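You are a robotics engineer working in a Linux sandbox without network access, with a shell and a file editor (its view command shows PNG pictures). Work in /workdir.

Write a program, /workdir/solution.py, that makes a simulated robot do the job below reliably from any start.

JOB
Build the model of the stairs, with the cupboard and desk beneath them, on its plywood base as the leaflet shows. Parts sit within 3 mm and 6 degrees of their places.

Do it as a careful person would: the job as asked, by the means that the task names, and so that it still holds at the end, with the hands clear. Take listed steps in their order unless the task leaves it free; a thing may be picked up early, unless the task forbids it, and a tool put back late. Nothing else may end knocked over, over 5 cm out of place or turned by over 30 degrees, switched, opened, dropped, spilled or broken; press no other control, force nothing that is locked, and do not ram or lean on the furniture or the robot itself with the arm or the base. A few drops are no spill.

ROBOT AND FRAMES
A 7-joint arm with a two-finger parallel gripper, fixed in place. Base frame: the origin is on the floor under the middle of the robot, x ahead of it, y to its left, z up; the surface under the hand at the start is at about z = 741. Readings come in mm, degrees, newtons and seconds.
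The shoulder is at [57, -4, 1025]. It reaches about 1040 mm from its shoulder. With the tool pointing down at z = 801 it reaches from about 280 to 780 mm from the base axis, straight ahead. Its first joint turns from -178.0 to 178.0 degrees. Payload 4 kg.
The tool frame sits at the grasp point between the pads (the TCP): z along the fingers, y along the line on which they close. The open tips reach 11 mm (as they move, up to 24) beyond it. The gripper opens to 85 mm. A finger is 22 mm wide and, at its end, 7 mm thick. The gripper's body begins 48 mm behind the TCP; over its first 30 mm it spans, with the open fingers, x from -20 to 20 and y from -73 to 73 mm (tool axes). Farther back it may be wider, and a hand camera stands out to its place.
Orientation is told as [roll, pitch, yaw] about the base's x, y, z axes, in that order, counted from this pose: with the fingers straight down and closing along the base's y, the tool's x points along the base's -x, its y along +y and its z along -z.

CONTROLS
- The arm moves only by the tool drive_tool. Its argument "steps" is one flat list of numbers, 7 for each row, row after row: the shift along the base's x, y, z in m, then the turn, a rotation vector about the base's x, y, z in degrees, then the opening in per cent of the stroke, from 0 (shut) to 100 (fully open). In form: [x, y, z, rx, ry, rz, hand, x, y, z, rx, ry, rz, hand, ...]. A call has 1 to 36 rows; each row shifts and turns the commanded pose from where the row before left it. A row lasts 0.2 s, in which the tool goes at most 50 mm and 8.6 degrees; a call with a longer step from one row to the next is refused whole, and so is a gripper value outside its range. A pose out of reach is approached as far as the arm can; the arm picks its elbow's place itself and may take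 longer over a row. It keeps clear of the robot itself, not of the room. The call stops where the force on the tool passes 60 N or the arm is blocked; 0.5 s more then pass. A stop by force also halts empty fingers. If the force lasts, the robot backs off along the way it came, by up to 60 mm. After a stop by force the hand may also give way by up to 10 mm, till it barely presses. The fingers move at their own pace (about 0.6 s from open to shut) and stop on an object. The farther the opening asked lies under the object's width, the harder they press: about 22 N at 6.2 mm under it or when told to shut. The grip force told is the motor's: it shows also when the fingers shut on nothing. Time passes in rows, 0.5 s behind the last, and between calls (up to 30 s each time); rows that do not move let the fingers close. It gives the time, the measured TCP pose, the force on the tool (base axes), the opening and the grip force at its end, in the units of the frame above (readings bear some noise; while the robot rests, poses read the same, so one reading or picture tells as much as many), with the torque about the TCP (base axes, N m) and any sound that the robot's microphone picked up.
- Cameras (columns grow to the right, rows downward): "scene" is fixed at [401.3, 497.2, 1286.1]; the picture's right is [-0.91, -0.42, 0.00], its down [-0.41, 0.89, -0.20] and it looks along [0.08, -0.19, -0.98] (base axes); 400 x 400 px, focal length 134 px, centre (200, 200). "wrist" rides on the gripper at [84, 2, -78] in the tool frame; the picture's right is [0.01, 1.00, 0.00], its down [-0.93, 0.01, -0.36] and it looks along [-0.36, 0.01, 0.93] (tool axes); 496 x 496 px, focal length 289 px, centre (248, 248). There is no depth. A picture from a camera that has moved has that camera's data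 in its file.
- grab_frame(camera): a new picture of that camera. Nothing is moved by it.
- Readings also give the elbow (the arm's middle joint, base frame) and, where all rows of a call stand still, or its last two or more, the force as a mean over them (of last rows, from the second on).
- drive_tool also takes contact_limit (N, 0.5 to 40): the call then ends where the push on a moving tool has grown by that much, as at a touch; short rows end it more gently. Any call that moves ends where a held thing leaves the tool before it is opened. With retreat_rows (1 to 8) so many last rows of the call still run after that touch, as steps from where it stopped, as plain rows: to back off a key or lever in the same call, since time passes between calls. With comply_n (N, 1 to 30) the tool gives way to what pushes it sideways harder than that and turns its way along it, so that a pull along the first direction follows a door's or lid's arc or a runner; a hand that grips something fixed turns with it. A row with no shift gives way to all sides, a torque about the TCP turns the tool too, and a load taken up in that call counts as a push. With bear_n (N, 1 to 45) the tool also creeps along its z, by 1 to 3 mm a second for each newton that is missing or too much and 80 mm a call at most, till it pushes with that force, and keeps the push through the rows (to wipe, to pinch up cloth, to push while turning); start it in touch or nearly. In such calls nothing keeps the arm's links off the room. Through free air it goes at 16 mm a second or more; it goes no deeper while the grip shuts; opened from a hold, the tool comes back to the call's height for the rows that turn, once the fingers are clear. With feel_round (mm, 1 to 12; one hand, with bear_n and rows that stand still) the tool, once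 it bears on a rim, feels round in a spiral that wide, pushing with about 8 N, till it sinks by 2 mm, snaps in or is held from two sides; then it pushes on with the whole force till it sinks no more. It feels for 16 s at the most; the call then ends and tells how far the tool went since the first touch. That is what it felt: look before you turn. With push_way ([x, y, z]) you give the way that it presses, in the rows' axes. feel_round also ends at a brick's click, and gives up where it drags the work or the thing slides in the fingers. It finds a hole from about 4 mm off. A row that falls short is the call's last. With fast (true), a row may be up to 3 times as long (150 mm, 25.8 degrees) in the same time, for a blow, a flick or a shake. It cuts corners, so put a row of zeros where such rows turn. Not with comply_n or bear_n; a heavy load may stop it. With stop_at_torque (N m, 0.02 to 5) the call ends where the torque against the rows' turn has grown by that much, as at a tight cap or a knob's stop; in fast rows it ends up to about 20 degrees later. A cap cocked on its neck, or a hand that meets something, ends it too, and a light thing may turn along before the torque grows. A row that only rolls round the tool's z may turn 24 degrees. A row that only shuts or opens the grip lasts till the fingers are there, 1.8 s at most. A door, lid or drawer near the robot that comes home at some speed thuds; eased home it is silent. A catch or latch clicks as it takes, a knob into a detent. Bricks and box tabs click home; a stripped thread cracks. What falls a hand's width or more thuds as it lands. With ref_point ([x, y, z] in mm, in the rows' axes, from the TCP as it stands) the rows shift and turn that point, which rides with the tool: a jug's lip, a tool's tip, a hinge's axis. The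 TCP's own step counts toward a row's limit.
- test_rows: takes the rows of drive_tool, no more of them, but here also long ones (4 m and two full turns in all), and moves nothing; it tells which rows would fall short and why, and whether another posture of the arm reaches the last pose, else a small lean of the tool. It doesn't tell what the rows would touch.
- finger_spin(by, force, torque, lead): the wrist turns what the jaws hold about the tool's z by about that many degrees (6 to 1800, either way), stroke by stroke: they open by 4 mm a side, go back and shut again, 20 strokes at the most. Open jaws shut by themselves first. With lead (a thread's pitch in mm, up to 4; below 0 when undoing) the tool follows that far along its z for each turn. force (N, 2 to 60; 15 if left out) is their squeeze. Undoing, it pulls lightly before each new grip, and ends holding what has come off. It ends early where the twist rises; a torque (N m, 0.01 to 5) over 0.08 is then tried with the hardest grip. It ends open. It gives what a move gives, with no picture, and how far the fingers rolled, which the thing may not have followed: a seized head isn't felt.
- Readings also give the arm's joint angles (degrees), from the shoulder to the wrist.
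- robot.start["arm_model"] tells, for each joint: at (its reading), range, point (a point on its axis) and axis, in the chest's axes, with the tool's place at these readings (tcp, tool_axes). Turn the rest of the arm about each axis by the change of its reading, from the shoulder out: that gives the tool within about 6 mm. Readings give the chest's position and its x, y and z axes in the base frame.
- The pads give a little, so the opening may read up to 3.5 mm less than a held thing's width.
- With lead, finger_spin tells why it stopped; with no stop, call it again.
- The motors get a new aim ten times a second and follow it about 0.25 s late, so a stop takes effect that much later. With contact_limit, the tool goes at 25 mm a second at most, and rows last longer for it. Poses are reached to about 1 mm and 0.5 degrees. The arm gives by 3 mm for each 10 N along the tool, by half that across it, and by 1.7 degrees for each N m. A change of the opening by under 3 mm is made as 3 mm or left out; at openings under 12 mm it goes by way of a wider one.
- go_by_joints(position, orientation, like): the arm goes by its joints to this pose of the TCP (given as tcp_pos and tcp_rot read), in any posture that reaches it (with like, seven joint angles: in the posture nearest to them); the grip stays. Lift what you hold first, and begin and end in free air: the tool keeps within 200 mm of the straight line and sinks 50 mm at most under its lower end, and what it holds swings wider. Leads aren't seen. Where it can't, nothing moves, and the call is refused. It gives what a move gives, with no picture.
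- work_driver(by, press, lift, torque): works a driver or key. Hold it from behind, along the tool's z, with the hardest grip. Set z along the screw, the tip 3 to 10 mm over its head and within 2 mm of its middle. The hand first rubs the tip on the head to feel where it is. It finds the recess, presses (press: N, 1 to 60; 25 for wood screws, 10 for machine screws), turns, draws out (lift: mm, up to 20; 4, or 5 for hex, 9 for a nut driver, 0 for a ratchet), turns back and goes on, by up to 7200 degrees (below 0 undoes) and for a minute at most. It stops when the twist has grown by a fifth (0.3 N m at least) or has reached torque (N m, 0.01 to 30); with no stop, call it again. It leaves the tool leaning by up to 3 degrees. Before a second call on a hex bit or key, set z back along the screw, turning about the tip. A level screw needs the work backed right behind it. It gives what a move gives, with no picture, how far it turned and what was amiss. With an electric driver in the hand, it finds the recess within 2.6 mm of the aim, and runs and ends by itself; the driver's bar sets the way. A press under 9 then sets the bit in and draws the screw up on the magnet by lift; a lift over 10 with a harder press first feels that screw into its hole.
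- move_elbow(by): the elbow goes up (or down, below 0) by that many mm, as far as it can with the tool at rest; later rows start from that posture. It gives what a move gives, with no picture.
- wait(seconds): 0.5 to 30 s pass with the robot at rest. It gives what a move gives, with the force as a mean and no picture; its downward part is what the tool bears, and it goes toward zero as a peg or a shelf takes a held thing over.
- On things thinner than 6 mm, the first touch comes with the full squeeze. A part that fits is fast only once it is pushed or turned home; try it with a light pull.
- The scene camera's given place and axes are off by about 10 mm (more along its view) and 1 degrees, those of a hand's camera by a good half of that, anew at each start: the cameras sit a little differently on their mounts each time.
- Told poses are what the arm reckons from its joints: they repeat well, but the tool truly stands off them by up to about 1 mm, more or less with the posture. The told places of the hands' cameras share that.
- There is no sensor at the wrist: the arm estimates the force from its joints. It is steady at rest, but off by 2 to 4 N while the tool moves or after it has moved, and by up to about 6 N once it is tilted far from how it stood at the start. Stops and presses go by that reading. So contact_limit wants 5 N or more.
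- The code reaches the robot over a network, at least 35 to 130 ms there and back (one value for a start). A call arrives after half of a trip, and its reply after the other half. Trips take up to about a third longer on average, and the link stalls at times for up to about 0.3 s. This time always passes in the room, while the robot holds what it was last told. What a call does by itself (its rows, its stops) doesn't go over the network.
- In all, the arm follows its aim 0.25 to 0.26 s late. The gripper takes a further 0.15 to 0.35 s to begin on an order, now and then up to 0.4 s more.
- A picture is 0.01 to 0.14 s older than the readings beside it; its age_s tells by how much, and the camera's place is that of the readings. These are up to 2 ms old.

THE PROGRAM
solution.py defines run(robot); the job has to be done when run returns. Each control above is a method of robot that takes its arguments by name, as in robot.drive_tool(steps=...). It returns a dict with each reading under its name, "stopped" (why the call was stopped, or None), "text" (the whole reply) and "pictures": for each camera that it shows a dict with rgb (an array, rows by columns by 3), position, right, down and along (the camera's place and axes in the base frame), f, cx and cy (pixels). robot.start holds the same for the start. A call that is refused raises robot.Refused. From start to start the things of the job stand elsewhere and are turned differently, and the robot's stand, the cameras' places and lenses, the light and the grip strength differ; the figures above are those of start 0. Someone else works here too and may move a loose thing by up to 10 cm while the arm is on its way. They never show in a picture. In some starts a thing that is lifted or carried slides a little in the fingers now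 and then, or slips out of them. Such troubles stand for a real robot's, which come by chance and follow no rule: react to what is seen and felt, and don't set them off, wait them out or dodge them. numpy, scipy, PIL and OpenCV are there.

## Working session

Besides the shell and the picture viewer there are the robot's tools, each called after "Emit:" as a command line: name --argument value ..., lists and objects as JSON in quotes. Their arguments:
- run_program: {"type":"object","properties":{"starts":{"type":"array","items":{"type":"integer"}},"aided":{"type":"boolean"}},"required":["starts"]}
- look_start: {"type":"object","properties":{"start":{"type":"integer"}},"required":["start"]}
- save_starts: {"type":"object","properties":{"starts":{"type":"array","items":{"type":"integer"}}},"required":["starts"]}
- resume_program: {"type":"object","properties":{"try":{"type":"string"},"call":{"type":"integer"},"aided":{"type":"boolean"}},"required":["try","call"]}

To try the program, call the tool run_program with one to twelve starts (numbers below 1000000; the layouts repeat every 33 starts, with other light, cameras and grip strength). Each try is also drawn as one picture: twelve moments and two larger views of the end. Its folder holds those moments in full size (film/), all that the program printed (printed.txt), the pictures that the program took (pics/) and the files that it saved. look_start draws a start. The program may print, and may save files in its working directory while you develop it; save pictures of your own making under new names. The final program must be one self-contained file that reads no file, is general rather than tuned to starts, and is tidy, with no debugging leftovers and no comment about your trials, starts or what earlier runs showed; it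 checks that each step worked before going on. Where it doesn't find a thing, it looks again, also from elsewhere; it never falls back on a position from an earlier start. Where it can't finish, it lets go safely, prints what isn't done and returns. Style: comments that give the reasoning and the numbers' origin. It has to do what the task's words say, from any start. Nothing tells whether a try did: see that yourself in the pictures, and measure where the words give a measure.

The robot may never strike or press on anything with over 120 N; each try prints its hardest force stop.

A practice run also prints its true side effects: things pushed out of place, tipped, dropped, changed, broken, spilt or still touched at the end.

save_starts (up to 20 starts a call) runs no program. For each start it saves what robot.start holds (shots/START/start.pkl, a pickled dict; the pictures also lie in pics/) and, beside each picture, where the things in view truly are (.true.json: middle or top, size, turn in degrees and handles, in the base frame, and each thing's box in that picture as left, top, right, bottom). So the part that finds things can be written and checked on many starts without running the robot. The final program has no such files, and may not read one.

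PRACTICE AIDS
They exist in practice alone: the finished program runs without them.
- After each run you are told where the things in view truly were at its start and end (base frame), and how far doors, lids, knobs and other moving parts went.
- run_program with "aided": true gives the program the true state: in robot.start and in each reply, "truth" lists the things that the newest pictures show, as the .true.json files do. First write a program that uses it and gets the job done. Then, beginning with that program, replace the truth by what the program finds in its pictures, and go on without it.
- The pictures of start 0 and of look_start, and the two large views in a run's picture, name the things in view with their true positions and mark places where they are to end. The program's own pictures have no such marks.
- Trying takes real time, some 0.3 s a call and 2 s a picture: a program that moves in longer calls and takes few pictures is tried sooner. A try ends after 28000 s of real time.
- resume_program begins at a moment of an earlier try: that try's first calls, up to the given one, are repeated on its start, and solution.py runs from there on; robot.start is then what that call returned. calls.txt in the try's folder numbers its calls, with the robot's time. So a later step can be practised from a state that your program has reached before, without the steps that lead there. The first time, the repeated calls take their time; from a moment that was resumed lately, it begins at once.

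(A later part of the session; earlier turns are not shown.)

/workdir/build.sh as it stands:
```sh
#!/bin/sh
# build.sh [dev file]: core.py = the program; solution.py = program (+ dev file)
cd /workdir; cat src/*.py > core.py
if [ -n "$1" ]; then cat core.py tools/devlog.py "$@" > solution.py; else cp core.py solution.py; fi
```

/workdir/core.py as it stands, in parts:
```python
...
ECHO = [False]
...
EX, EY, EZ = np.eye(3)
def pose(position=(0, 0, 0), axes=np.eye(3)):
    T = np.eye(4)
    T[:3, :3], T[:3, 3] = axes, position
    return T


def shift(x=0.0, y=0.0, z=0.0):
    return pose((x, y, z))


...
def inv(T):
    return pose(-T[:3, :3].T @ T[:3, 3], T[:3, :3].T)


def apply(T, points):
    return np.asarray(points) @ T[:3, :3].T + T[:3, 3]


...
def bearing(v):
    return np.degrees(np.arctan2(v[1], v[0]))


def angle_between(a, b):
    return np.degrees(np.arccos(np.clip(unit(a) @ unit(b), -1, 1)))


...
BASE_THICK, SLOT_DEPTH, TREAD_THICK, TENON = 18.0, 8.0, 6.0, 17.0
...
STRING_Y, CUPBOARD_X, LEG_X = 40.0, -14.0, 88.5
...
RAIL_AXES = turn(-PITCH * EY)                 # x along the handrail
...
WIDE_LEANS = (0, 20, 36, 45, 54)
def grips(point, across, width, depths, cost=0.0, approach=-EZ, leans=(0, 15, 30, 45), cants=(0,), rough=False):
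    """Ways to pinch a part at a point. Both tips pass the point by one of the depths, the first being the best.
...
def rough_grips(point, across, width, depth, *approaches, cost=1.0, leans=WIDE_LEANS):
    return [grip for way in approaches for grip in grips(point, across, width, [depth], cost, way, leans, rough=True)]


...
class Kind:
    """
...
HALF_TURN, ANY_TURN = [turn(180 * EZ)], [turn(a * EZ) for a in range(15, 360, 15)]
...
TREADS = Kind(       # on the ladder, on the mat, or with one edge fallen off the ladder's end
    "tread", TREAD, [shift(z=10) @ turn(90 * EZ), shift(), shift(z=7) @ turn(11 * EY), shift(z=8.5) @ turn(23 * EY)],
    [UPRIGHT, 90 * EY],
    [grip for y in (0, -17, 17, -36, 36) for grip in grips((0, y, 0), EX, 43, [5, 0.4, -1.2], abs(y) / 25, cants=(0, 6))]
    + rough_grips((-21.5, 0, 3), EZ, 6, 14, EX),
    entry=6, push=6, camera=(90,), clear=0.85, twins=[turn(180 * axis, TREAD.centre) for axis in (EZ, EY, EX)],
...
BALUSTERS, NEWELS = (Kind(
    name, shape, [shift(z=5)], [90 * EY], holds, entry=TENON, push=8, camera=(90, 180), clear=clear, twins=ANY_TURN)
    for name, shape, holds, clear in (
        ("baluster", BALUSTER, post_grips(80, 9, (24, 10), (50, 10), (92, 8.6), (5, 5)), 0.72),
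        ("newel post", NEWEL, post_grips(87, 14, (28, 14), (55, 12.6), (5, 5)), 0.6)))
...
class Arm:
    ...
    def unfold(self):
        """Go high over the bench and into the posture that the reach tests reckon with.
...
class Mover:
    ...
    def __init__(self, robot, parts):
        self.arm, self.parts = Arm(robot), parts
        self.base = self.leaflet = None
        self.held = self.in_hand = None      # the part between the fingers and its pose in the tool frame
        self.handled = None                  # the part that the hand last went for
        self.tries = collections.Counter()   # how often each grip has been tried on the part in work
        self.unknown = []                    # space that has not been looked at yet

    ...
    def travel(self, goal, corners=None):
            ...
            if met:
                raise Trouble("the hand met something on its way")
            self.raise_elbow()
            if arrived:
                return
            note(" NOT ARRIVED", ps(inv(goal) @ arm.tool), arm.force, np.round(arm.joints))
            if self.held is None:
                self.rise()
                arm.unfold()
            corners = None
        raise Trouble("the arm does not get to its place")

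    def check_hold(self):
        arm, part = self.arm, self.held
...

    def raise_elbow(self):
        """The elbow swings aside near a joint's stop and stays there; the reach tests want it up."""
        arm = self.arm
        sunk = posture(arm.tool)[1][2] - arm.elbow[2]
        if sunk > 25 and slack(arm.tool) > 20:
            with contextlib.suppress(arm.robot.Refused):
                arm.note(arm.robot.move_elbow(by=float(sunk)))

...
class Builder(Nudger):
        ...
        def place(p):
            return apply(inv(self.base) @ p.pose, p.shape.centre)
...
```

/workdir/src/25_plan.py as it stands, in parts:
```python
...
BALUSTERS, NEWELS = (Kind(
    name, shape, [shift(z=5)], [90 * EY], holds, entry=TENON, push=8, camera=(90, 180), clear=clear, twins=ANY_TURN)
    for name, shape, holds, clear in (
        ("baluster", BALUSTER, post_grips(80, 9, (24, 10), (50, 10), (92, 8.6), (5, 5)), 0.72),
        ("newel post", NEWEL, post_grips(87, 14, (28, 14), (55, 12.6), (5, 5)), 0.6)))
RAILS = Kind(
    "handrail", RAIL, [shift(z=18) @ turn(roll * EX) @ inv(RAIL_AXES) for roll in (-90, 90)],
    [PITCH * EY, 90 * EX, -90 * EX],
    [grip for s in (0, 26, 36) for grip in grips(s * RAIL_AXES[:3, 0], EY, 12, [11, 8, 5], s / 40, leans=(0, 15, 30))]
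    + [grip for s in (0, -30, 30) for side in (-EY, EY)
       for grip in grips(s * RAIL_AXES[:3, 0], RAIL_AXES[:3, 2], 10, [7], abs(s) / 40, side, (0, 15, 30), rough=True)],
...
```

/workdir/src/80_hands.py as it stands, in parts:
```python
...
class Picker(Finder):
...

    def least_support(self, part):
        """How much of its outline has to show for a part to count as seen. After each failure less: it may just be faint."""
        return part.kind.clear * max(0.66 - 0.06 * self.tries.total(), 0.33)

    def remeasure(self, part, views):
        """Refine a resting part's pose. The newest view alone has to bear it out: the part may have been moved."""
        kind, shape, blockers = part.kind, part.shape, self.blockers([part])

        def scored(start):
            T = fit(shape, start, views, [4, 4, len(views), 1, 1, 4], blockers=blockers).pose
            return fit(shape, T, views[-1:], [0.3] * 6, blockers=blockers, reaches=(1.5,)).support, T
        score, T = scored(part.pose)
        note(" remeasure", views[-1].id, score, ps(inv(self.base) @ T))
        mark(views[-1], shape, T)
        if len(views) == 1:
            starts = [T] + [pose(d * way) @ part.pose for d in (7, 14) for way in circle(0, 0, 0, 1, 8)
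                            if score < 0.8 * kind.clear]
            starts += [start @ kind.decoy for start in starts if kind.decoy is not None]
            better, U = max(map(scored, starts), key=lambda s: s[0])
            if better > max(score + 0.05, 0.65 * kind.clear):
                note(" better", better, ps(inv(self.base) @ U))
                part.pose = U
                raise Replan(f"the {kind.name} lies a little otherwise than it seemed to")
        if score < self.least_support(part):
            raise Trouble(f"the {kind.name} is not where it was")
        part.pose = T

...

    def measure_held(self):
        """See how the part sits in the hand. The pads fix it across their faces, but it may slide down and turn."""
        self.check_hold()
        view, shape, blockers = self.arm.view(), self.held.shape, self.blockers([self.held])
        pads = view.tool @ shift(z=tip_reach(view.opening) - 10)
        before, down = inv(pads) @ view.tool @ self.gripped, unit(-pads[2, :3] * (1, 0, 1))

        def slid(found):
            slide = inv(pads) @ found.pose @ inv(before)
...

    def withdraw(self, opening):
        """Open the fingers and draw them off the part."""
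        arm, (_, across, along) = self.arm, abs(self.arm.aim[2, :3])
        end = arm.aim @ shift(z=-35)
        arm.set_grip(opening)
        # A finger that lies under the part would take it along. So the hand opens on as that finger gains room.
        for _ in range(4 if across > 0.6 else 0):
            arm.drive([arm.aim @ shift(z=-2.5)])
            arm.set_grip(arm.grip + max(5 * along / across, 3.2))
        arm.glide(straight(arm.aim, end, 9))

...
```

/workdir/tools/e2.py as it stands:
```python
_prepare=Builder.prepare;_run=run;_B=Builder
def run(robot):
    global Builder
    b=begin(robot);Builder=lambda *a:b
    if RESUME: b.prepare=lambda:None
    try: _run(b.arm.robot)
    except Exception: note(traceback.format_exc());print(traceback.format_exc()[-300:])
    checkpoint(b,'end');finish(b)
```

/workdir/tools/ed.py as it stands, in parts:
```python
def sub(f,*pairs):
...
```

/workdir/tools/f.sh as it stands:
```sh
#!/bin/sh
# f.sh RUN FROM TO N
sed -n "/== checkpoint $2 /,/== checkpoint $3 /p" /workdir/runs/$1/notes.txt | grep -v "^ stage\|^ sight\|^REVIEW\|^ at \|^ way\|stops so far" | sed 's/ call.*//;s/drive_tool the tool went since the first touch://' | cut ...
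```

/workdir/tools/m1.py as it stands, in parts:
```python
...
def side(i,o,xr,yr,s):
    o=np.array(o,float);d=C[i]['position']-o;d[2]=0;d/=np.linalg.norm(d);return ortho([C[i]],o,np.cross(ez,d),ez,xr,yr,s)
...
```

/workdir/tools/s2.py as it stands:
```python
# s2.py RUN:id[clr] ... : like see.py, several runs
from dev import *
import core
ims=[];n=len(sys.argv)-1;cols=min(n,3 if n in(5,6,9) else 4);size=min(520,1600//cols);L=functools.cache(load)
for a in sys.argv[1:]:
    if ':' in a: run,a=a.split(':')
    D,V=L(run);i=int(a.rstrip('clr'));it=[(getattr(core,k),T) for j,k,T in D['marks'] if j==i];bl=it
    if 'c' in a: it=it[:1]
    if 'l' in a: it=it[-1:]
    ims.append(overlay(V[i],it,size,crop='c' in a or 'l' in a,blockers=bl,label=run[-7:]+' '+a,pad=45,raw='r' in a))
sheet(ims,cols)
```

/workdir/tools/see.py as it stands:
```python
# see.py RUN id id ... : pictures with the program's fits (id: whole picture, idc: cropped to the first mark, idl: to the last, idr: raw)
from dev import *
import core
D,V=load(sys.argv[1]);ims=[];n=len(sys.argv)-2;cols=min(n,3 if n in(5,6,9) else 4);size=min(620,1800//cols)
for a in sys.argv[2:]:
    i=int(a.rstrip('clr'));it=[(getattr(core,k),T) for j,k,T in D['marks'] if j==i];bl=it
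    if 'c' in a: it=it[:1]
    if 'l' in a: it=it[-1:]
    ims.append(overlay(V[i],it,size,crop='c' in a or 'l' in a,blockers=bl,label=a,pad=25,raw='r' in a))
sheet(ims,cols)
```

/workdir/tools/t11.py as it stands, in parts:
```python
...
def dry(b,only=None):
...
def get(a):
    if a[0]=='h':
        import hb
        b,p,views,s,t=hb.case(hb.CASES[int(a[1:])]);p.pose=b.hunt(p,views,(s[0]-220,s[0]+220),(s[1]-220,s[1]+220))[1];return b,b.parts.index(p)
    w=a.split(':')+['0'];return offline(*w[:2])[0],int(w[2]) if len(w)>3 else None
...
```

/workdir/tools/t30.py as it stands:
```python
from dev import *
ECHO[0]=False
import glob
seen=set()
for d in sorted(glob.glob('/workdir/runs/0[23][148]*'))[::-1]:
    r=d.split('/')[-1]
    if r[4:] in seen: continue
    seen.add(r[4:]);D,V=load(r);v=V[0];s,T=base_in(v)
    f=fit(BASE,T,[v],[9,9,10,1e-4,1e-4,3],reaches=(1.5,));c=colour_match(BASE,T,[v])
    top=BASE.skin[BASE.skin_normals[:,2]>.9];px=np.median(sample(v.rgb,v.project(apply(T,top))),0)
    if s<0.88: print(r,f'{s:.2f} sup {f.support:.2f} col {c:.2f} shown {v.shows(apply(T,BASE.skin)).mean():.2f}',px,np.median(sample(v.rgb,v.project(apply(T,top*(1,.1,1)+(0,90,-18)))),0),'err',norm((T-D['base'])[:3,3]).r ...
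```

```bash
cd /workdir && tools/f.sh 028_start46 15t9 16 75 | grep -v "hunt\|remeasure"; python3 tools/s2.py 028_start46:152 153 155 170 171 173 202 203
```

```text
== checkpoint 15t9
  [582] move_elbow  [-11, 58, 17, 63, -39, 73, -62]
 held 174 0.59 42 (0.1 0.4 -0.1 | 2.9 -10.1 -0.5) 8.70 TRUE [ 0.3 -2.2  1.8] foot -0.5 tilt 101
 down (0.4 -0.1 1.6 | -0.1 -0.2 0.1) [1.1 0.3 1.2] True J [ -5.  62.  22.  60. -34.  73. -69.] [ 430.9  -35.8 1219.9]
pick baluster 7.22 3.50 1.44 2.28 25 25 (-22.6 0.0 88.5 | 180.0 70.0 180.0)
 shut 8.70 (-0.0 -0.5 -0.1 | -0.0 -0.1 0.1) [ 0.   0.7 -0.5] 52.30 4.73
 held 187 0.89 90 (0.1 -0.3 0.9 | -0.1 -0.0 0.3) 8.70 TRUE [ 0.4 -1.3  1.3] foot 0.4 tilt 91
  [622] drive_tool heard: thud / stopped in row 6: the held thing left the tool; the commanded pose is now the measured one [-20, 42, -
TROUBLE the baluster slipped out of the fingers
== checkpoint 15t11
pick baluster 8.18 4.30 2.37 1.51 15 25 (-22.1 0.0 94.6 | 180.0 54.0 180.0)
  [651] move_elbow  [-29, 61, -10, 69, -27, 66, 118]
 shut 8.70 (0.0 0.3 -0.4 | 0.1 0.2 -0.3) [ 1.  -0.3  2.1] 23.70 4.73
 held 200 0.90 86 (0.2 -0.4 0.9 | -0.0 -0.2 0.1) 8.70 TRUE [ 0.6 -1.7  0.7] foot -1.3 tilt 91
 held 201 0.71 59 (0.4 -0.3 0.8 | 0.0 0.1 0.0) 8.70 TRUE [-0.  -0.7  1.2] foot 0.7 tilt 0
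 swung 0.79 108 [0.9  0.38]
 hover (1.2 0.5 20.1 | -0.1 0.1 0.0) [0.8 0.8 1.5]
 held 202 0.67 41 (-1.4 -0.3 2.8 | 0.0 0.3 0.1) 8.70 TRUE [-0.3  2.3  0.4] foot 0.9 tilt 0
 swung 0.77 103 [0.88 0.32]
 hover (0.3 0.4 20.0 | 0.1 0.2 -0.0) [1.6 0.4 1.4]
 down (-0.7 0.3 10.4 | 0.1 0.2 -0.0) [1.3 0.7 2. ] True
  [664]  [0.0, 1.3, -1.8] [40, 38, 9, 90, 40, 84, 45]
 felt (-1.1 -0.2 8.8 | -0.0 -0.2 -0.8) [0.9 0.3 8.6] False
 held 203 0.61 35 (2.3 0.1 1.2 | -0.0 6.1 -0.0) 8.70 TRUE [ 0.5 -2.7  6.3] foot 6.7 tilt 1
 swung 0.78 105 [-1.46  0.4 ]
 hover (-1.4 1.2 20.9 | -0.2 -0.1 0.1) [ 2.2 -0.2  2.4]
 down (0.1 -0.6 10.7 | -0.3 -0.2 0.1) [ 1.8 -0.1  3.8] True
  [669]  [-0.6, 2.4, -2.1] [42, 41, 9, 89, 43, 88, 43]
 felt (-2.7 -1.5 8.4 | -0.2 -0.1 -1.0) [0.  2.9 9.5] False
 held 204 0.55 38 (-0.6 0.2 -1.2 | -0.2 -0.2 0.1) 8.70 TRUE [ 0.7 -4.4  7.5] foot 7.0 tilt 10
 swung 0.76 96 [-1.08  0.21]
 hover (-0.6 0.2 19.2 | -0.3 -0.1 0.2) [0.9 2.7 1.1]
 down (-0.2 0.5 9.6 | 0.0 0.2 0.2) [0.4 2.  2.8] True
  [674]  [-1.6, -1.7, -1.7] [42, 40, 8, 92, 45, 86, 42]
 felt (1.9 -0.5 8.0 | 0.3 -0.3 1.3) [2.3 1.5 8.6] False
TROUBLE the baluster does not go in
== checkpoint 15t13
 held 205 0.88 83 (-5.3 -0.1 -4.2 | -0.3 -8.8 0.4) 8.70 TRUE [-0.1 -0.9  1.8] foot -3.2 tilt 80
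 down (-2.1 0.7 1.7 | 0.2 0.1 -0.1) [-1.5  0.6  0. ] True J [-31.  64. -16.  68. -25.  64. 118.] [ 380.9 -200.  1209.1]
pick baluster 8.19 4.30 1.94 1.95 15 25 (-22.1 0.0 94.6 | 180.0 -54.0 0.0)
 shut 8.70 (0.0 0.0 -0.4 | 0.1 0.0 -0.0) [ 0.1 -0.2  2.6] 24.70 4.73
 held 218 0.61 32 (-1.4 -0.3 2.9 | -0.4 0.0 -0.5) 8.70 TRUE [ 0.4 -3.4  2.1] foot -0.8 tilt 91
 held 219 0.52 31 (0.0 -0.0 -0.0 | 0.0 0.1 0.0) 8.70 TRUE [ 0.4 -1.6  1.8] foot 2.3 tilt 0
 swung 0.78 48 [0.2  0.18]
 hover (0.2 0.4 20.6 | -0.1 0.0 -0.1) [-0.3 -0.5  1. ]
 held 220 0.49 32 (0.0 0.0 -0.0 | -0.0 0.0 -0.0) 8.70 TRUE [ 0.2 -1.5  2.6] foot 2.1 tilt 0
 swung 0.80 48 [0.29 0.17]
 hover (0.4 0.3 20.8 | -0.0 -0.1 -0.1) [-0.3 -0.4  1.1]
 down (-0.1 0.5 -1.1 | 0.0 -0.0 -0.1) [-0.8  0.2 -0.1] True
INSPECT baluster 0.67 (0.7 0.7 -0.1 | -0.1 0.2 -0.0) TRUE [ 1.4 -2.2  1. ] foot 0.5 tilt 0
== checkpoint 16
```

View /workdir/v/a.png

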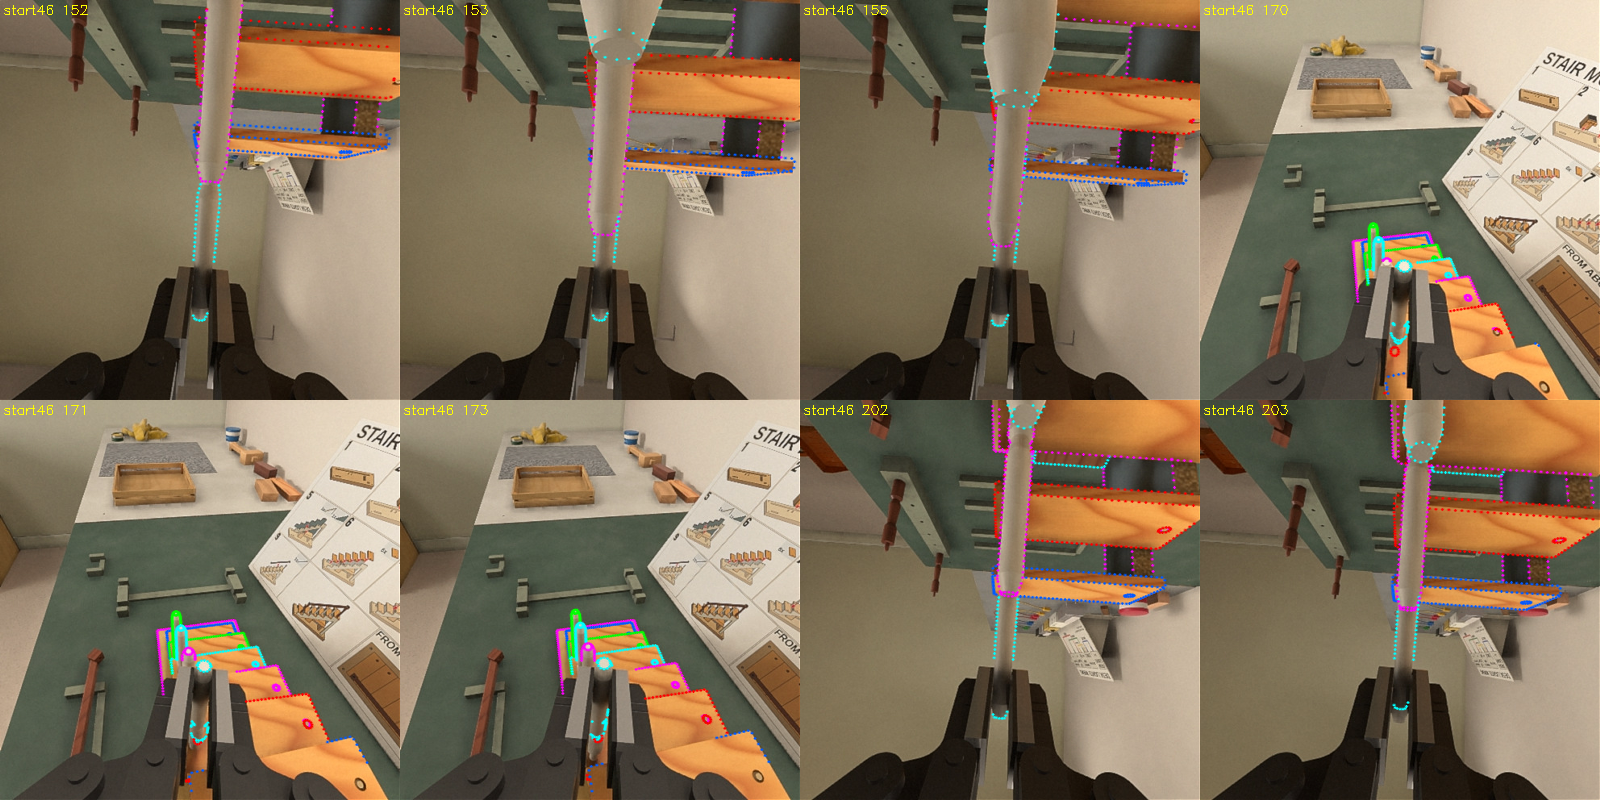

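```bash
cd /workdir/tools && cat ed.py && python3 - <<'E'
from ed import sub
sub('25', ('def post_grips', 'def string_grips'), '''def in_view(holds, point):
    """Make those grips dear with which the hand's camera does not see a point: a slide in the fingers would not show.

    The fingers hide what lies behind them, and the picture ends about 105 mm out on the camera's side.
    """
    return [grip._replace(cost=grip.cost + 3 * (not -5 < apply(inv(grip.pose), point)[0] < 105)) for grip in holds]


def post_grips(z, width, *elsewhere):
    """Near the top, from above or from the side. A fallen post may have to be taken elsewhere: (z, width)."""
    holds = grips((0, 0, z), EY, width, [12]) + grips((0, 0, z), EY, width, [9, width / 2], 1, EX, WIDE_LEANS)
    return in_view(holds, (0, 0, 0)) + [
        grip for z, width in elsewhere for grip in rough_grips((0, 0, z), EY, width, 4, EX, cost=3, leans=(0, 25, 50))]


''',
'''BALUSTERS, NEWELS = (Kind(
    name, shape, [shift(z=5)], [90 * EY], holds, entry=TENON, push=8, camera=(90, 180), clear=clear, twins=ANY_TURN)''',
'''BALUSTERS, NEWELS = (Kind(       # seen along the row, one post would hide the next
    name, shape, [shift(z=5)], [90 * EY], holds, entry=TENON, push=8, camera=(90, 150, -150), clear=clear, twins=ANY_TURN)''',
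'''    [grip for s in (0, 26, 36) for grip in grips(s * RAIL_AXES[:3, 0], EY, 12, [11, 8, 5], s / 40, leans=(0, 15, 30))]
''', '''    in_view([grip for s in (0, -26, 26, -40, 36) for grip in
             grips(s * RAIL_AXES[:3, 0], EY, 12, [11, 8, 5], abs(s) / 40, leans=(0, 15, 30))], (-100, 0, -65))
''')
sub('90', '''        tread.pose = self.base @ inv(model) @ found.pose
        off = apply(inv(model @ tread.place) @ found.pose, -STRING_Y * EY)[:2] + (0, STRING_Y)
''', '''        if found.support > 0.6 * TREADS.clear:       # else it is seen too flat on to tell
            tread.pose = self.base @ inv(model) @ found.pose
        off = apply(inv(self.base @ tread.place) @ tread.pose, -STRING_Y * EY)[:2] + (0, STRING_Y)
''')
E
cd .. && ./build.sh tools/e2.py && cat tools/t11.py | head -60
```

```text
def sub(f,*pairs):
    import glob
    f,=glob.glob(f'/workdir/src/{f}*');s=open(f).read()
    for a,b in zip(pairs[::2],pairs[1::2]):
        if isinstance(a,tuple):
            i=s.index(a[0]);j=s.index(a[1],i) if a[1] else len(s);s=s[:i]+b+s[j:]
        else:
            assert s.count(a)==1,(s.count(a),a);s=s.replace(a,b)
    open(f,'w').write(s)
# offline dry run of the planner: t11.py [-v] RUN[:CKPT[:PART]] | hN (hunt case N)
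from dev import *
import core
def dry(b,only=None):
    out=[]
    b.pick=b.carry=lambda *a:None;b.set_down=lambda *a:None;b.travel=lambda *a:None;b.remeasure=lambda *a:None;b.find_again=lambda p:None
    a=b.arm;a.view=lambda:None;a.drive=a.glide=lambda *x,**k:True;a.force=0;a.stopped=None
    for k,p in enumerate(b.parts):
        s='';t=time.time();b.tries.clear()
        if (only is None or k==only) and not p.fitted and b.alike(p):
            for it in range(7):
                plan=b.choose(p)
                if plan: s+=f'{plan.cost:.1f}';break
                n=len(NOTES)
                try: b.bring_within_reach(p)
                except Trouble: s+='STUCK';break
                l=[x for x in NOTES[n:] if x.startswith(('slide','stopover'))][0]
                s+='R' if l.startswith('stop') else ('' if 'True' in l else '?')+''.join(l.split()[2:6])+' '
            else: s+='LOOP'
            out.append(f'{k}:{s}'+(f'({time.time()-t:.0f}s)' if time.time()-t>5 else ''))
        if k==only: break
        if only is None: p.pose,p.fitted=b.base@p.place,True
    return ' '.join(out)
def get(a):
    if a[0]=='h':
        import hb
        b,p,views,s,t=hb.case(hb.CASES[int(a[1:])]);p.pose=b.hunt(p,views,(s[0]-220,s[0]+220),(s[1]-220,s[1]+220))[1];return b,b.parts.index(p)
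    w=a.split(':')+['0'];return offline(*w[:2])[0],int(w[2]) if len(w)>3 else None
if __name__=='__main__':
    for a in sys.argv[1:]:
        if a[0]!='-':
            b,k=get(a);ECHO[0]='-v' in sys.argv
            print(a,*([] if k is None else [b.parts[k].kind.name,ps(inv(b.top)@b.parts[k].pose)]),dry(b,k),flush=True)
```

```bash
cd /workdir && sed -i 's/not -5 < apply(inv(grip.pose), point)\[0\] < 105/not -30 < apply(inv(grip.pose), point)[0] < 105/' src/25_plan.py && ./build.sh tools/e2.py && cat > tools/t32.py <<'E'
# chosen grips for posts & rail
from dev import *
from t11 import *
ECHO[0]=False
for a in sys.argv[1:]:
    b,k=get(a)
    ch=b.choose
    def choose(p):
        plan=ch(p)
        if plan and p.kind in (BALUSTERS,NEWELS,RAILS):
            T=p.place@plan.place.twin@plan.grip.pose
            out.append(f'{b.parts.index(p)}:{plan.grip.cost:.1f}/{bearing(T[:2,0]):.0f}/{angle_between(T[:3,2],-EZ):.0f}'+(f'/s{plan.grip.pose[0,3]:.0f}' if p.kind is RAILS else ''))
        return plan
    b.choose=choose;out=[]
    r=dry(b,k);print(a,r[-150:],'\n    ',*out,flush=True)
E
cd tools && (python3 t32.py 028_start35 028_start39 028_start43 028_start51 028_start46:18t4:18 > /tmp/a.txt & python3 t32.py 028_start46 028_start48 028_start44 028_start46:15t11:15 028_start35:11t7:11; wait; cat /tmp/a.txt)
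```

```text
028_start46 0:1.3 1:1.5 2:1.8 3:6.9 4:2.3 5:1.8 6:2.9 7:5.0(8s) 8:2.9 9:3.4 10:2.9 11:3.0 12:1.0 13:1.0 14:1.0 15:1.0 16:1.1 17:1.0 18:R2.3(18s) 
     12:0.0/90/0 13:0.0/90/0 14:0.0/90/0 15:0.0/90/0 16:0.0/150/0 17:0.0/90/0 18:0.0/180/0/s0
028_start48 :1.5 1:7.3 2:4.4 3:push(6,-0.6)4 8.0(12s) 4:2.0 5:1.3 6:2.3 7:5.3(6s) 8:2.8 9:3.7 10:4.6 11:6.3 12:1.0 13:1.0 14:1.0 15:1.0 16:1.2 17:1.0 18:R2.8(19s) 
     12:0.0/90/0 13:0.0/90/0 14:0.0/90/0 15:0.0/90/0 16:0.0/150/0 17:0.0/90/0 18:0.0/180/0/s0
028_start44 0:1.4 1:1.1 2:1.4 3:2.3 4:1.7 5:1.7 6:3.5 7:5.3(6s) 8:3.5 9:4.3 10:4.7 11:push(3,0)9 3.2(40s) 12:1.0 13:1.0 14:1.0 15:1.0 16:1.1 17:1.0 18:R2.2(17s) 
     12:0.0/90/0 13:0.0/90/0 14:0.0/90/0 15:0.0/90/0 16:0.0/150/0 17:0.0/90/0 18:0.0/180/0/s0
028_start46:15t11:15 15:2.9 
     15:0.0/90/0
028_start35:11t7:11 11:12.8 
    
028_start35 0:R1.3 1:3.1 2:9.9 3:1.7 4:1.8 5:1.3 6:1.6 7:5.2(7s) 8:2.7 9:4.0 10:4.5 11:5.1 12:1.1 13:1.1 14:1.1 15:1.1 16:1.1 17:1.0 18:R2.2(17s) 
     12:0.0/90/0 13:0.0/90/0 14:0.0/90/0 15:0.0/90/0 16:0.0/150/0 17:0.0/90/0 18:0.0/180/0/s0
028_start39 0:1.3 1:1.0 2:1.5 3:1.8 4:2.7 5:2.2 6:1.7 7:5.2(5s) 8:4.2 9:6.5 10:9.6 11:R3.0 12:1.0 13:1.0 14:1.0 15:1.1 16:1.1 17:1.0 18:R5.9(19s) 
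     12:0.0/90/0 13:0.0/90/0 14:0.0/90/0 15:0.0/90/0 16:0.0/150/0 17:0.0/90/0 18:2.1/180/30/s-34
028_start43 0:2.9 1:2.4 2:1.8 3:5.8 4:2.0 5:1.3 6:2.7 7:5.2(7s) 8:3.0 9:5.0 10:5.2 11:7.8 12:1.0 13:1.0 14:1.0 15:1.0 16:1.1 17:1.0 18:R3.0(17s) 
     12:0.0/90/0 13:0.0/90/0 14:0.0/90/0 15:0.0/90/0 16:0.0/150/0 17:0.0/90/0 18:0.0/180/0/s0
028_start51 0:RR1.2(30s) 1:1.1 2:4.0 3:5.7 4:1.4 5:1.7 6:1.8 7:4.8(7s) 8:1.9 9:2.9 10:4.2 11:4.5 12:1.1 13:1.1 14:1.1 15:1.1 16:1.1 17:1.0 18:R2.2(23s) 
     12:0.0/90/0 13:0.0/90/0 14:0.0/90/0 15:0.0/90/0 16:0.0/150/0 17:0.0/90/0 18:0.0/180/0/s0
028_start46:18t4:18 18:5.5 
     18:2.5/180/30/s-46
```

```bash
cd /workdir && tools/f.sh 028_start39 11 12 30; sed -n "/== checkpoint 19 /,\$p" runs/028_start39/notes.txt | cut -c1-120 | head -30; echo; sed -n "/== checkpoint 5 /,/== checkpoint 5t1/p" runs/028_start44/notes.txt | cut -c1-330 | head -30
```

```text
== checkpoint 11
stopover 14.01 (460.0 -90.0 -11.0 | 0.0 0.0 -15.0)
pick tread 14.01 6.19 1.75 6.07 53 59 (2.3 -41.9 23.6 | -173.8 -14.9 88.4)
 remeasure 87 0.93 (395.4 -113.4 -9.4 | 0.3 -23.0 88.9)
 remeasure 88 0.92 (394.5 -112.9 -9.7 | 0.3 -23.1 88.8)
 shut 43.10 (-0.0 0.1 -0.9 | 0.2 -0.1 0.0) [-0.6 -1.  -0.4] 28.60 37.09
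 held 89 0.93 99 (0.2 0.4 1.1 | 0.1 -0.0 -0.3) 43.10 TRUE [-0.2  0.3  1.5] foot 0.7 tilt 23
 held 90 0.93 98 (0.0 0.6 1.0 | -0.1 -0.1 -0.4) 43.10 TRUE [-0.5  1.3  1.3] foot 1.6 tilt 0
 down (-1.1 0.4 4.2 | -0.4 0.1 -0.1) [-1.1  0.   2. ] False J [ -2.  59.  -2.  68. -17.  45.  44.] [ 420.   -17.9 1242.9]
pick tread 3.04 1.50 1.04 0.50 59 59 (0.0 0.0 22.3 | 180.0 0.0 90.0)
 remeasure 91 0.75 (459.5 -90.3 -18.3 | 0.4 -0.1 -15.4)
 remeasure 92 0.85 (460.0 -90.1 -18.1 | -0.0 -0.3 -15.1)
 shut 42.90 (-0.4 0.4 -0.9 | 0.1 0.0 -0.2) [ 0.4 -1.3  0.3] 28.30 37.09
 held 93 0.94 99 (0.4 0.6 0.8 | -0.1 -0.1 0.2) 42.90 TRUE [-0.3  1.2  1.3] foot 1.4 tilt 0
 held 94 0.78 99 (0.4 0.6 0.8 | -0.1 -0.1 0.2) 42.90 TRUE [-0.8  0.4  1.1] foot 0.6 tilt 1
 hover (-0.0 -0.1 9.6 | 0.2 0.0 0.2) [ 0.6 -0.2 -0.5]
 held 95 0.77 99 (0.4 0.6 0.8 | 0.1 0.0 0.2) 42.90 TRUE [-0.9  0.1  1.1] foot 1.5 tilt 0
TROUBLE the tread slipped out of the fingers
== checkpoint 11t2
  [320] drive_tool stopped in row 1: the held thing left the tool; the commanded pose is now the measured one [43, 48, 11, 52, -8, 79, 
 hunt [96, 97, 98] 0.81 (91.8 0.2 173.7 | -180.0 0.2 171.4)
 hunt [99, 100, 101] 0.79 (91.7 0.4 167.8 | 0.3 0.6 171.3)
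== checkpoint 12
== checkpoint 19 call 519 t 1069.90 real 1613
REVIEW cupboard 0.57 159 (-0.9 0.3 -0.6 | -0.5 0.5 0.6) 152
REVIEW desk leg 0.52 74 (-1.5 0.7 0.0 | 0.0 -0.1 -0.5) 152
REVIEW desk well 0.51 47 (-0.3 -0.4 -0.3 | 0.0 0.2 -0.3) 152
REVIEW desk lid 0.63 236 (-0.2 0.6 -0.2 | -0.4 -0.0 0.4) 152
REVIEW wall string 0.47 251 (0.8 -0.2 0.2 | -0.6 -0.6 -0.9) 152
REVIEW open string 0.81 672 (-0.6 0.6 -0.8 | -0.0 -0.1 0.1) 152
REVIEW tread 0.61 251 (-0.5 0.6 -0.0 | 0.1 -0.1 -0.5) 152
REVIEW tread 0.62 264 (-1.0 0.7 -0.1 | -0.0 -0.1 -0.8) 152
REVIEW tread 0.55 265 (-0.8 0.6 -0.1 | 0.1 -0.1 -0.6) 152
 doubt 0.56 (-0.9 0.7 -0.1 | -0.0 -0.0 179.4)
REVIEW tread 0.54 252 (-0.2 0.7 -0.1 | 0.0 -0.4 -0.8) 152
 doubt 0.54 (-0.2 0.9 -0.1 | 0.1 -0.5 -0.8)
REVIEW tread 0.56 237 (0.2 0.3 -0.3 | -0.2 -0.0 -1.2) 152
REVIEW tread 0.52 315 (-2.2 0.6 -0.4 | -0.2 0.7 -3.1) 152
 doubt 0.63 (-0.2 0.6 -0.5 | -0.1 1.0 -0.7)
REVIEW baluster 0.65 310 (-1.4 -0.2 -0.1 | 0.1 -0.3 -0.0) 152
REVIEW baluster 0.67 319 (-1.2 0.5 -0.2 | 0.3 -0.3 -0.0) 152
REVIEW baluster 0.71 309 (-1.2 0.5 -0.3 | 0.4 -0.4 -0.0) 152
REVIEW baluster 0.71 327 (-1.2 0.5 -0.4 | 0.3 -0.4 -0.0) 152
REVIEW newel post 0.63 305 (-0.8 0.2 0.1 | 0.1 -0.2 -0.0) 152
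REVIEW newel post 0.80 312 (-0.6 0.6 0.0 | 0.0 -0.3 -0.0) 152
REVIEW handrail 0.59 478 (-0.9 -0.0 -0.4 | -0.6 -0.1 -0.3) 152
== checkpoint end call 531 t 1101.50 real 1641

== checkpoint 5 call 160 t 351.20 real 604
pick open string 1.73 0.00 0.97 0.76 28 28 (24.0 0.0 105.9 | 180.0 0.0 180.0)
 remeasure 51 0.85 (-204.1 -22.3 -15.3 | 0.1 -0.0 83.9)
 remeasure 52 0.91 (-204.3 -22.1 -15.1 | 0.1 0.0 83.8)
 at (-0.3 -0.1 0.2 | -0.1 0.1 0.2) [-0.7  1.   1. ]
 shut 12.00 (-0.4 -0.3 0.2 | -0.0 0.1 0.1) [-0.5  0.5  1.1] 27.20 7.48
 held 53 0.84 137 (2.0 0.1 4.1 | -0.1 -7.2 -0.3) 12.00 TRUE [ 0.4 -0.4  0.7] foot -0.4 tilt 7
 way [-204  -22   81] [-204  -22  101] [-126 -139  102] [ -56 -143  104] [ -19 -143  104] [  0 -40 104] [  0 -40  95]
  [172] drive_tool stops so far: 1 / stopped in row 10: the arm was blocked; the commanded pose is now the measured one [47, 32, -14, 92, 4, 44, 123]
 NOT ARRIVED (219.8 -5.8 2.0 | -5.4 -6.9 -62.8) [-5.7  3.7 -0.6] [ 47.  32. -14.  93.   4.  44. 124.]
 way [-207  -61  117] [-138 -161   99] [  1 -75 121] [  0 -40  95]
  [173] drive_tool stops so far: 2 / stopped in row 6: the arm was blocked; the commanded pose is now the measured one [46, 22, -13, 111, 1, 24, 115]
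 NOT ARRIVED (207.6 -41.5 -10.9 | -16.6 -10.7 -51.3) [-7.4  8.7 -1.7] [ 46.  22. -13. 111.   2.  24. 115.]
 way [-200  -88  129] [-120 -142  130] [ -20 -117  112] [  0 -40  95]
  [174] drive_tool stops so far: 2 / stopped in row 5: the held thing left the tool; the commanded pose is now the measured one [38, 16, -12, 117, -5, 28, 109]
TROUBLE the open string slipped out of the fingers
== checkpoint 5t1 call 174 t 378.20 real 636
```

```bash
cd /workdir && ls runs/028_start44 runs/028_start44/film; sed -n 168,178p runs/028_start44/calls.txt | cut -c1-900; grep "leaflet\|calibrated" runs/028_start44/notes.txt; tools/f.sh 028_start44 5t1 6 12; python3 tools/s2.py 028_start44:51 52 53 54
```

```text
runs/028_start44:
calls.txt
film
film.png
log.pkl
notes.txt
printed.txt
solution.py

runs/028_start44/film:
00_0s.png
01_37s.png
02_78s.png
03_137s.png
04_207s.png
05_293s.png
06_448s.png
07_619s.png
08_894s.png
09_1046s.png
10_1231s.png
11_1396s.png
168 367.2 s drive_tool
169 368.1 s drive_tool
170 370.3 s drive_tool
171 370.5 s grab_frame
172 374.1 s drive_tool
173 376.4 s drive_tool
174 378.2 s drive_tool
175 379.5 s drive_tool
176 385.6 s drive_tool
177 387.6 s drive_tool
178 387.7 s grab_frame
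calibrated 46.60 0.92 -0.38 (478.5 327.3 753.8 | -0.0 0.0 -57.2) (1.3 -0.3 -1.7 | 0.2 0.1 -0.0)
leaflet 0.89 (40.5 137.4 -0.2 | 0.1 -0.0 0.3)
== checkpoint 5t1
 hunt [54, 55, 56] 0.87 (-212.1 -73.1 0.1 | 0.1 0.0 89.3)
 hunt [57, 58, 59] 0.89 (-212.2 -73.5 -0.1 | 0.0 0.0 89.3)
pick open string 2.23 0.00 1.22 1.01 28 28 (24.0 0.0 105.9 | 180.0 0.0 180.0)
 remeasure 64 0.87 (-211.6 -73.1 -18.3 | 0.0 -0.0 89.3)
 remeasure 65 0.89 (-212.0 -73.2 -18.3 | 0.0 0.1 89.2)
 shut 12.00 (-0.4 0.0 0.1 | 0.0 -0.1 0.1) [ 0.  -0.4  1.1] 28.60 7.48
 held 66 0.86 123 (0.3 0.1 -0.3 | 0.1 0.1 -0.1) 12.00 TRUE [0.5 0.1 1.2] foot 1.4 tilt 0
 held 67 0.81 123 (0.2 0.0 -0.3 | 0.2 0.0 -0.1) 12.00 TRUE [0.4 0.2 0.8] foot 0.8 tilt 0
 hover (0.0 0.0 10.9 | -0.1 -0.1 0.0) [-0.7  0.9 -0.9]
 held 68 0.82 123 (0.2 0.0 -0.3 | 0.1 0.0 -0.1) 12.00 TRUE [-0.1  0.2  0.7] foot 0.7 tilt 0
 hover (-0.1 -0.1 11.1 | -0.1 -0.1 0.0) [-0.6  0.9 -0.9]
```

View /workdir/v/a.png

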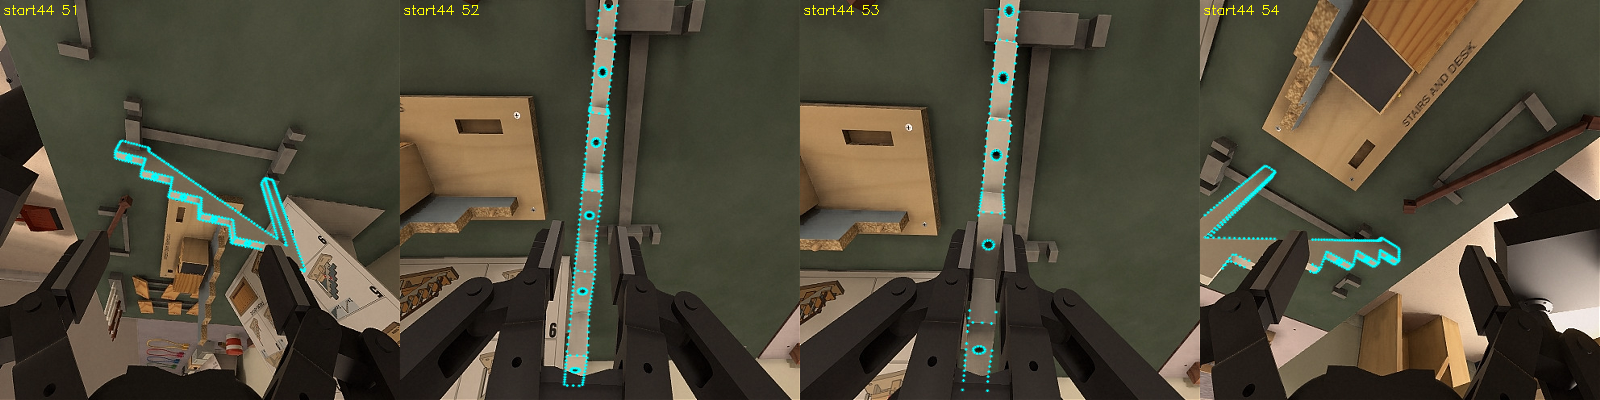

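```bash
cd /workdir/tools && python3 - <<'E'
from ed import sub
s=open('/workdir/src/80_hands.py').read()
ls=s[s.index('    def least_support'):s.index('    def remeasure')]
mh=s[s.index('    def measure_held'):s.index('    def withdraw')]
sub('80', ls,'', mh,'')
sub('60','    def raise_elbow', ls+mh+'    def raise_elbow',
'''                arm.unfold()
            corners = None
''','''                arm.unfold()
            else:                     # the part may have turned in the fingers and caught on something
                self.measure_held()
            corners = None
''',
'''        self.handled = None   ''','''        self.gripped = None                  # that pose as it was gripped, or after its last slide
        self.taken = None                    # where that part was taken from, and with what opening
        self.handled = None   ''')
E
cd .. && ./build.sh tools/e2.py && cd tools && (timeout 560 python3 hb.py > /tmp/a.txt 2>&1 & timeout 560 python3 t30.py 2>&1 | cut -c1-200 | tail -30; wait; cut -c1-160 /tmp/a.txt | tail -30)
```

```text
028_start36 0.15 sup 0.17 col 0.35 shown 1.00 [199. 162. 105.] [246. 217. 169.] err 967.0
024_start37 0.88 sup 0.87 col 1.00 shown 1.00 [208. 160.  98.] [80. 85. 64.] err 1.0
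024_start34 0.38 sup 0.38 col 0.93 shown 1.00 [221. 181. 131.] [74. 71. 65.] err 819.0
021_start18 0.85 sup 0.85 col 1.00 shown 1.00 [193. 171. 103.] [70. 84. 59.] err 1.0
8 015_start0:18t2:145 handrail 0.52 61s tilt None off nan z nan,nan 0.52 0.52 0.52
9 015_start13:18t2:142 handrail 0.63 10s tilt 33 off 1.4 z 108,-110 0.63
10 015_start0:3t2:41 desk lid 0.84 8s tilt 16 off 1.0 z 11,-1 0.84
11 015_start10:3t1:40 desk lid 0.76 7s tilt 180 off 0.6 z -1,1 0.76
12 015_start11:18t2:165 handrail 0.54 49s tilt 33 off 0.6 z 108,-110 0.54 0.54 0.54
13 015_start13:0t1:20 cupboard 0.86 9s tilt 0 off 0.6 z -0,-0 0.86
14 015_start14:3t1:39 desk lid 0.85 7s tilt 5 off 0.8 z -1,-1 0.85
15 015_start14:7t1:72 tread 0.88 8s tilt None off nan z nan,nan 0.88
16 015_start14:7t3:85 tread 0.82 8s tilt None off nan z nan,nan 0.82
17 015_start15:14t1:113 baluster 0.80 6s tilt 91 off 0.8 z 1,-2 0.80
18 015_start15:14t3:127 baluster 0.64 9s tilt 0 off 1.5 z -2,-2 0.00 0.64
19 015_start15:15t1:169 baluster 0.81 6s tilt 91 off 0.4 z 1,-1 0.81
20 015_start2:7t1:68 tread 0.76 10s tilt 30 off 1.7 z -1,-1 0.76
21 015_start2:7t3:78 tread 0.73 6s tilt 30 off 1.6 z -1,-0 0.73
22 017_start10:0t1:22 cupboard 0.16 41s tilt 65 off 170.7 z 26,-0 0.16 0.16 0.16
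23 017_start10:5t1:91 open string 0.86 7s tilt 76 off 0.3 z -0,-4 0.86
24 017_start16:2t1:34 desk well 0.79 8s tilt 0 off 1.3 z -2,-1 0.79
25 017_start17:0t1:22 cupboard 0.80 8s tilt 0 off 1.2 z -1,-1 0.80
26 017_start17:4t1:90 wall string 0.84 11s tilt 90 off 0.9 z -1,-1 0.84
27 017_start17:6t1:117 tread 0.79 7s tilt 0 off 0.8 z -1,-1 0.79
28 017_start17:9t1:167 tread 0.85 7s tilt 23 off 1.2 z -1,-0 0.85
29 017_start17:11t1:205 tread 0.81 7s tilt 0 off 0.6 z -1,-0 0.81
30 017_start18:4t1:95 wall string 0.79 10s tilt 90 off 1.5 z -1,-1 0.79
31 017_start18:5t1:104 open string 0.76 9s tilt 90 off 1.1 z -2,-1 0.76
32 017_start19:0t1:22 cupboard 0.79 9s tilt 0 off 0.5 z 0,0 0.79
33 017_start19:9t1:131 tread 0.80 6s tilt 18 off 0.6 z -0,-0 0.80
34 017_start19:14t1:217 baluster 0.87 4s tilt 91 off 0.7 z 2,-2 0.87
35 017_start19:14t3:227 baluster 0.80 6s tilt 91 off 0.4 z 2,-0 0.80
36 017_start2:7t1:71 tread 0.76 7s tilt 180 off 0.7 z -1,-0 0.76
37 017_start2:12t1:114 baluster 0.86 6s tilt 91 off 1.3 z 3,-2 0.86
```

```bash
cd /workdir/tools && cat t30.py; head -9 /tmp/a.txt | cut -c1-150; grep -h "^base" ../runs/028_*/notes.txt ../runs/024_*/notes.txt | cut -c1-12 | tr '\n' ' '
```

```text
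from dev import *
ECHO[0]=False
import glob
seen=set()
for d in sorted(glob.glob('/workdir/runs/0[23][148]*'))[::-1]:
    r=d.split('/')[-1]
    if r[4:] in seen: continue
    seen.add(r[4:]);D,V=load(r);v=V[0];s,T=base_in(v)
    f=fit(BASE,T,[v],[9,9,10,1e-4,1e-4,3],reaches=(1.5,));c=colour_match(BASE,T,[v])
    top=BASE.skin[BASE.skin_normals[:,2]>.9];px=np.median(sample(v.rgb,v.project(apply(T,top))),0)
    if s<0.88: print(r,f'{s:.2f} sup {f.support:.2f} col {c:.2f} shown {v.shows(apply(T,BASE.skin)).mean():.2f}',px,np.median(sample(v.rgb,v.project(apply(T,top*(1,.1,1)+(0,90,-18)))),0),'err',norm((T-D['base'])[:3,3]).round())
0 017_start10:4t1:71 wall string 0.73 14s tilt 61 off 1.3 z -1,-3 0.73
1 017_start16:4t1:59 wall string 0.88 17s tilt 90 off 1.4 z -1,-1 0.88
2 017_start19:10t1:150 tread 0.79 12s tilt None off nan z nan,nan 0.79
3 017_start19:10t1:170 tread 0.70 9s tilt None off nan z nan,nan 0.70
4 017_start10:1t1:45 desk leg 0.53 5s tilt 10 off 0.7 z -0,-5 0.53
5 017_start17:3t1:53 desk lid 0.70 7s tilt 2 off 0.9 z -1,1 0.70
6 017_start17:3t4:66 desk lid 0.71 6s tilt 2 off 0.6 z -1,0 0.71
7 017_start2:16t1:145 newel post 0.55 7s tilt 90 off 1.0 z 1,-2 0.55
8 015_start0:18t2:145 handrail 0.52 61s tilt None off nan z nan,nan 0.52 0.52 0.52
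base 0.92 (3 base 0.05 (7 base 0.22 (4 base 0.63 (4 base 0.89 (4 base 0.92 (5 base 0.84 (4 base 0.93 (5 base 0.91 (5 base 0.90 (3 base 0.77 (4 base 0.62 (3 base 0.38 (4 base 0.13 (4 base 0.33 (4 base 0.32 (4 base 0.10 (6 base 0.16 (4 base 0.06 (2 base 0.91 (2 base 0.92 (3 base 0.93 (4 base 0.90 (4 base 0.36 (5 base 0.00 (3 base 0.24 (4 base 0.20 (5 base 0.72 (5 base 0.91 (3 base 0.06 (7 base 0.20 (4 base 0.62 (4 base 0.88 (5 base 0.92 (3 base 0.89 (2 base 0.94 (6 base 0.94 (4 base 0.92 (5 
```

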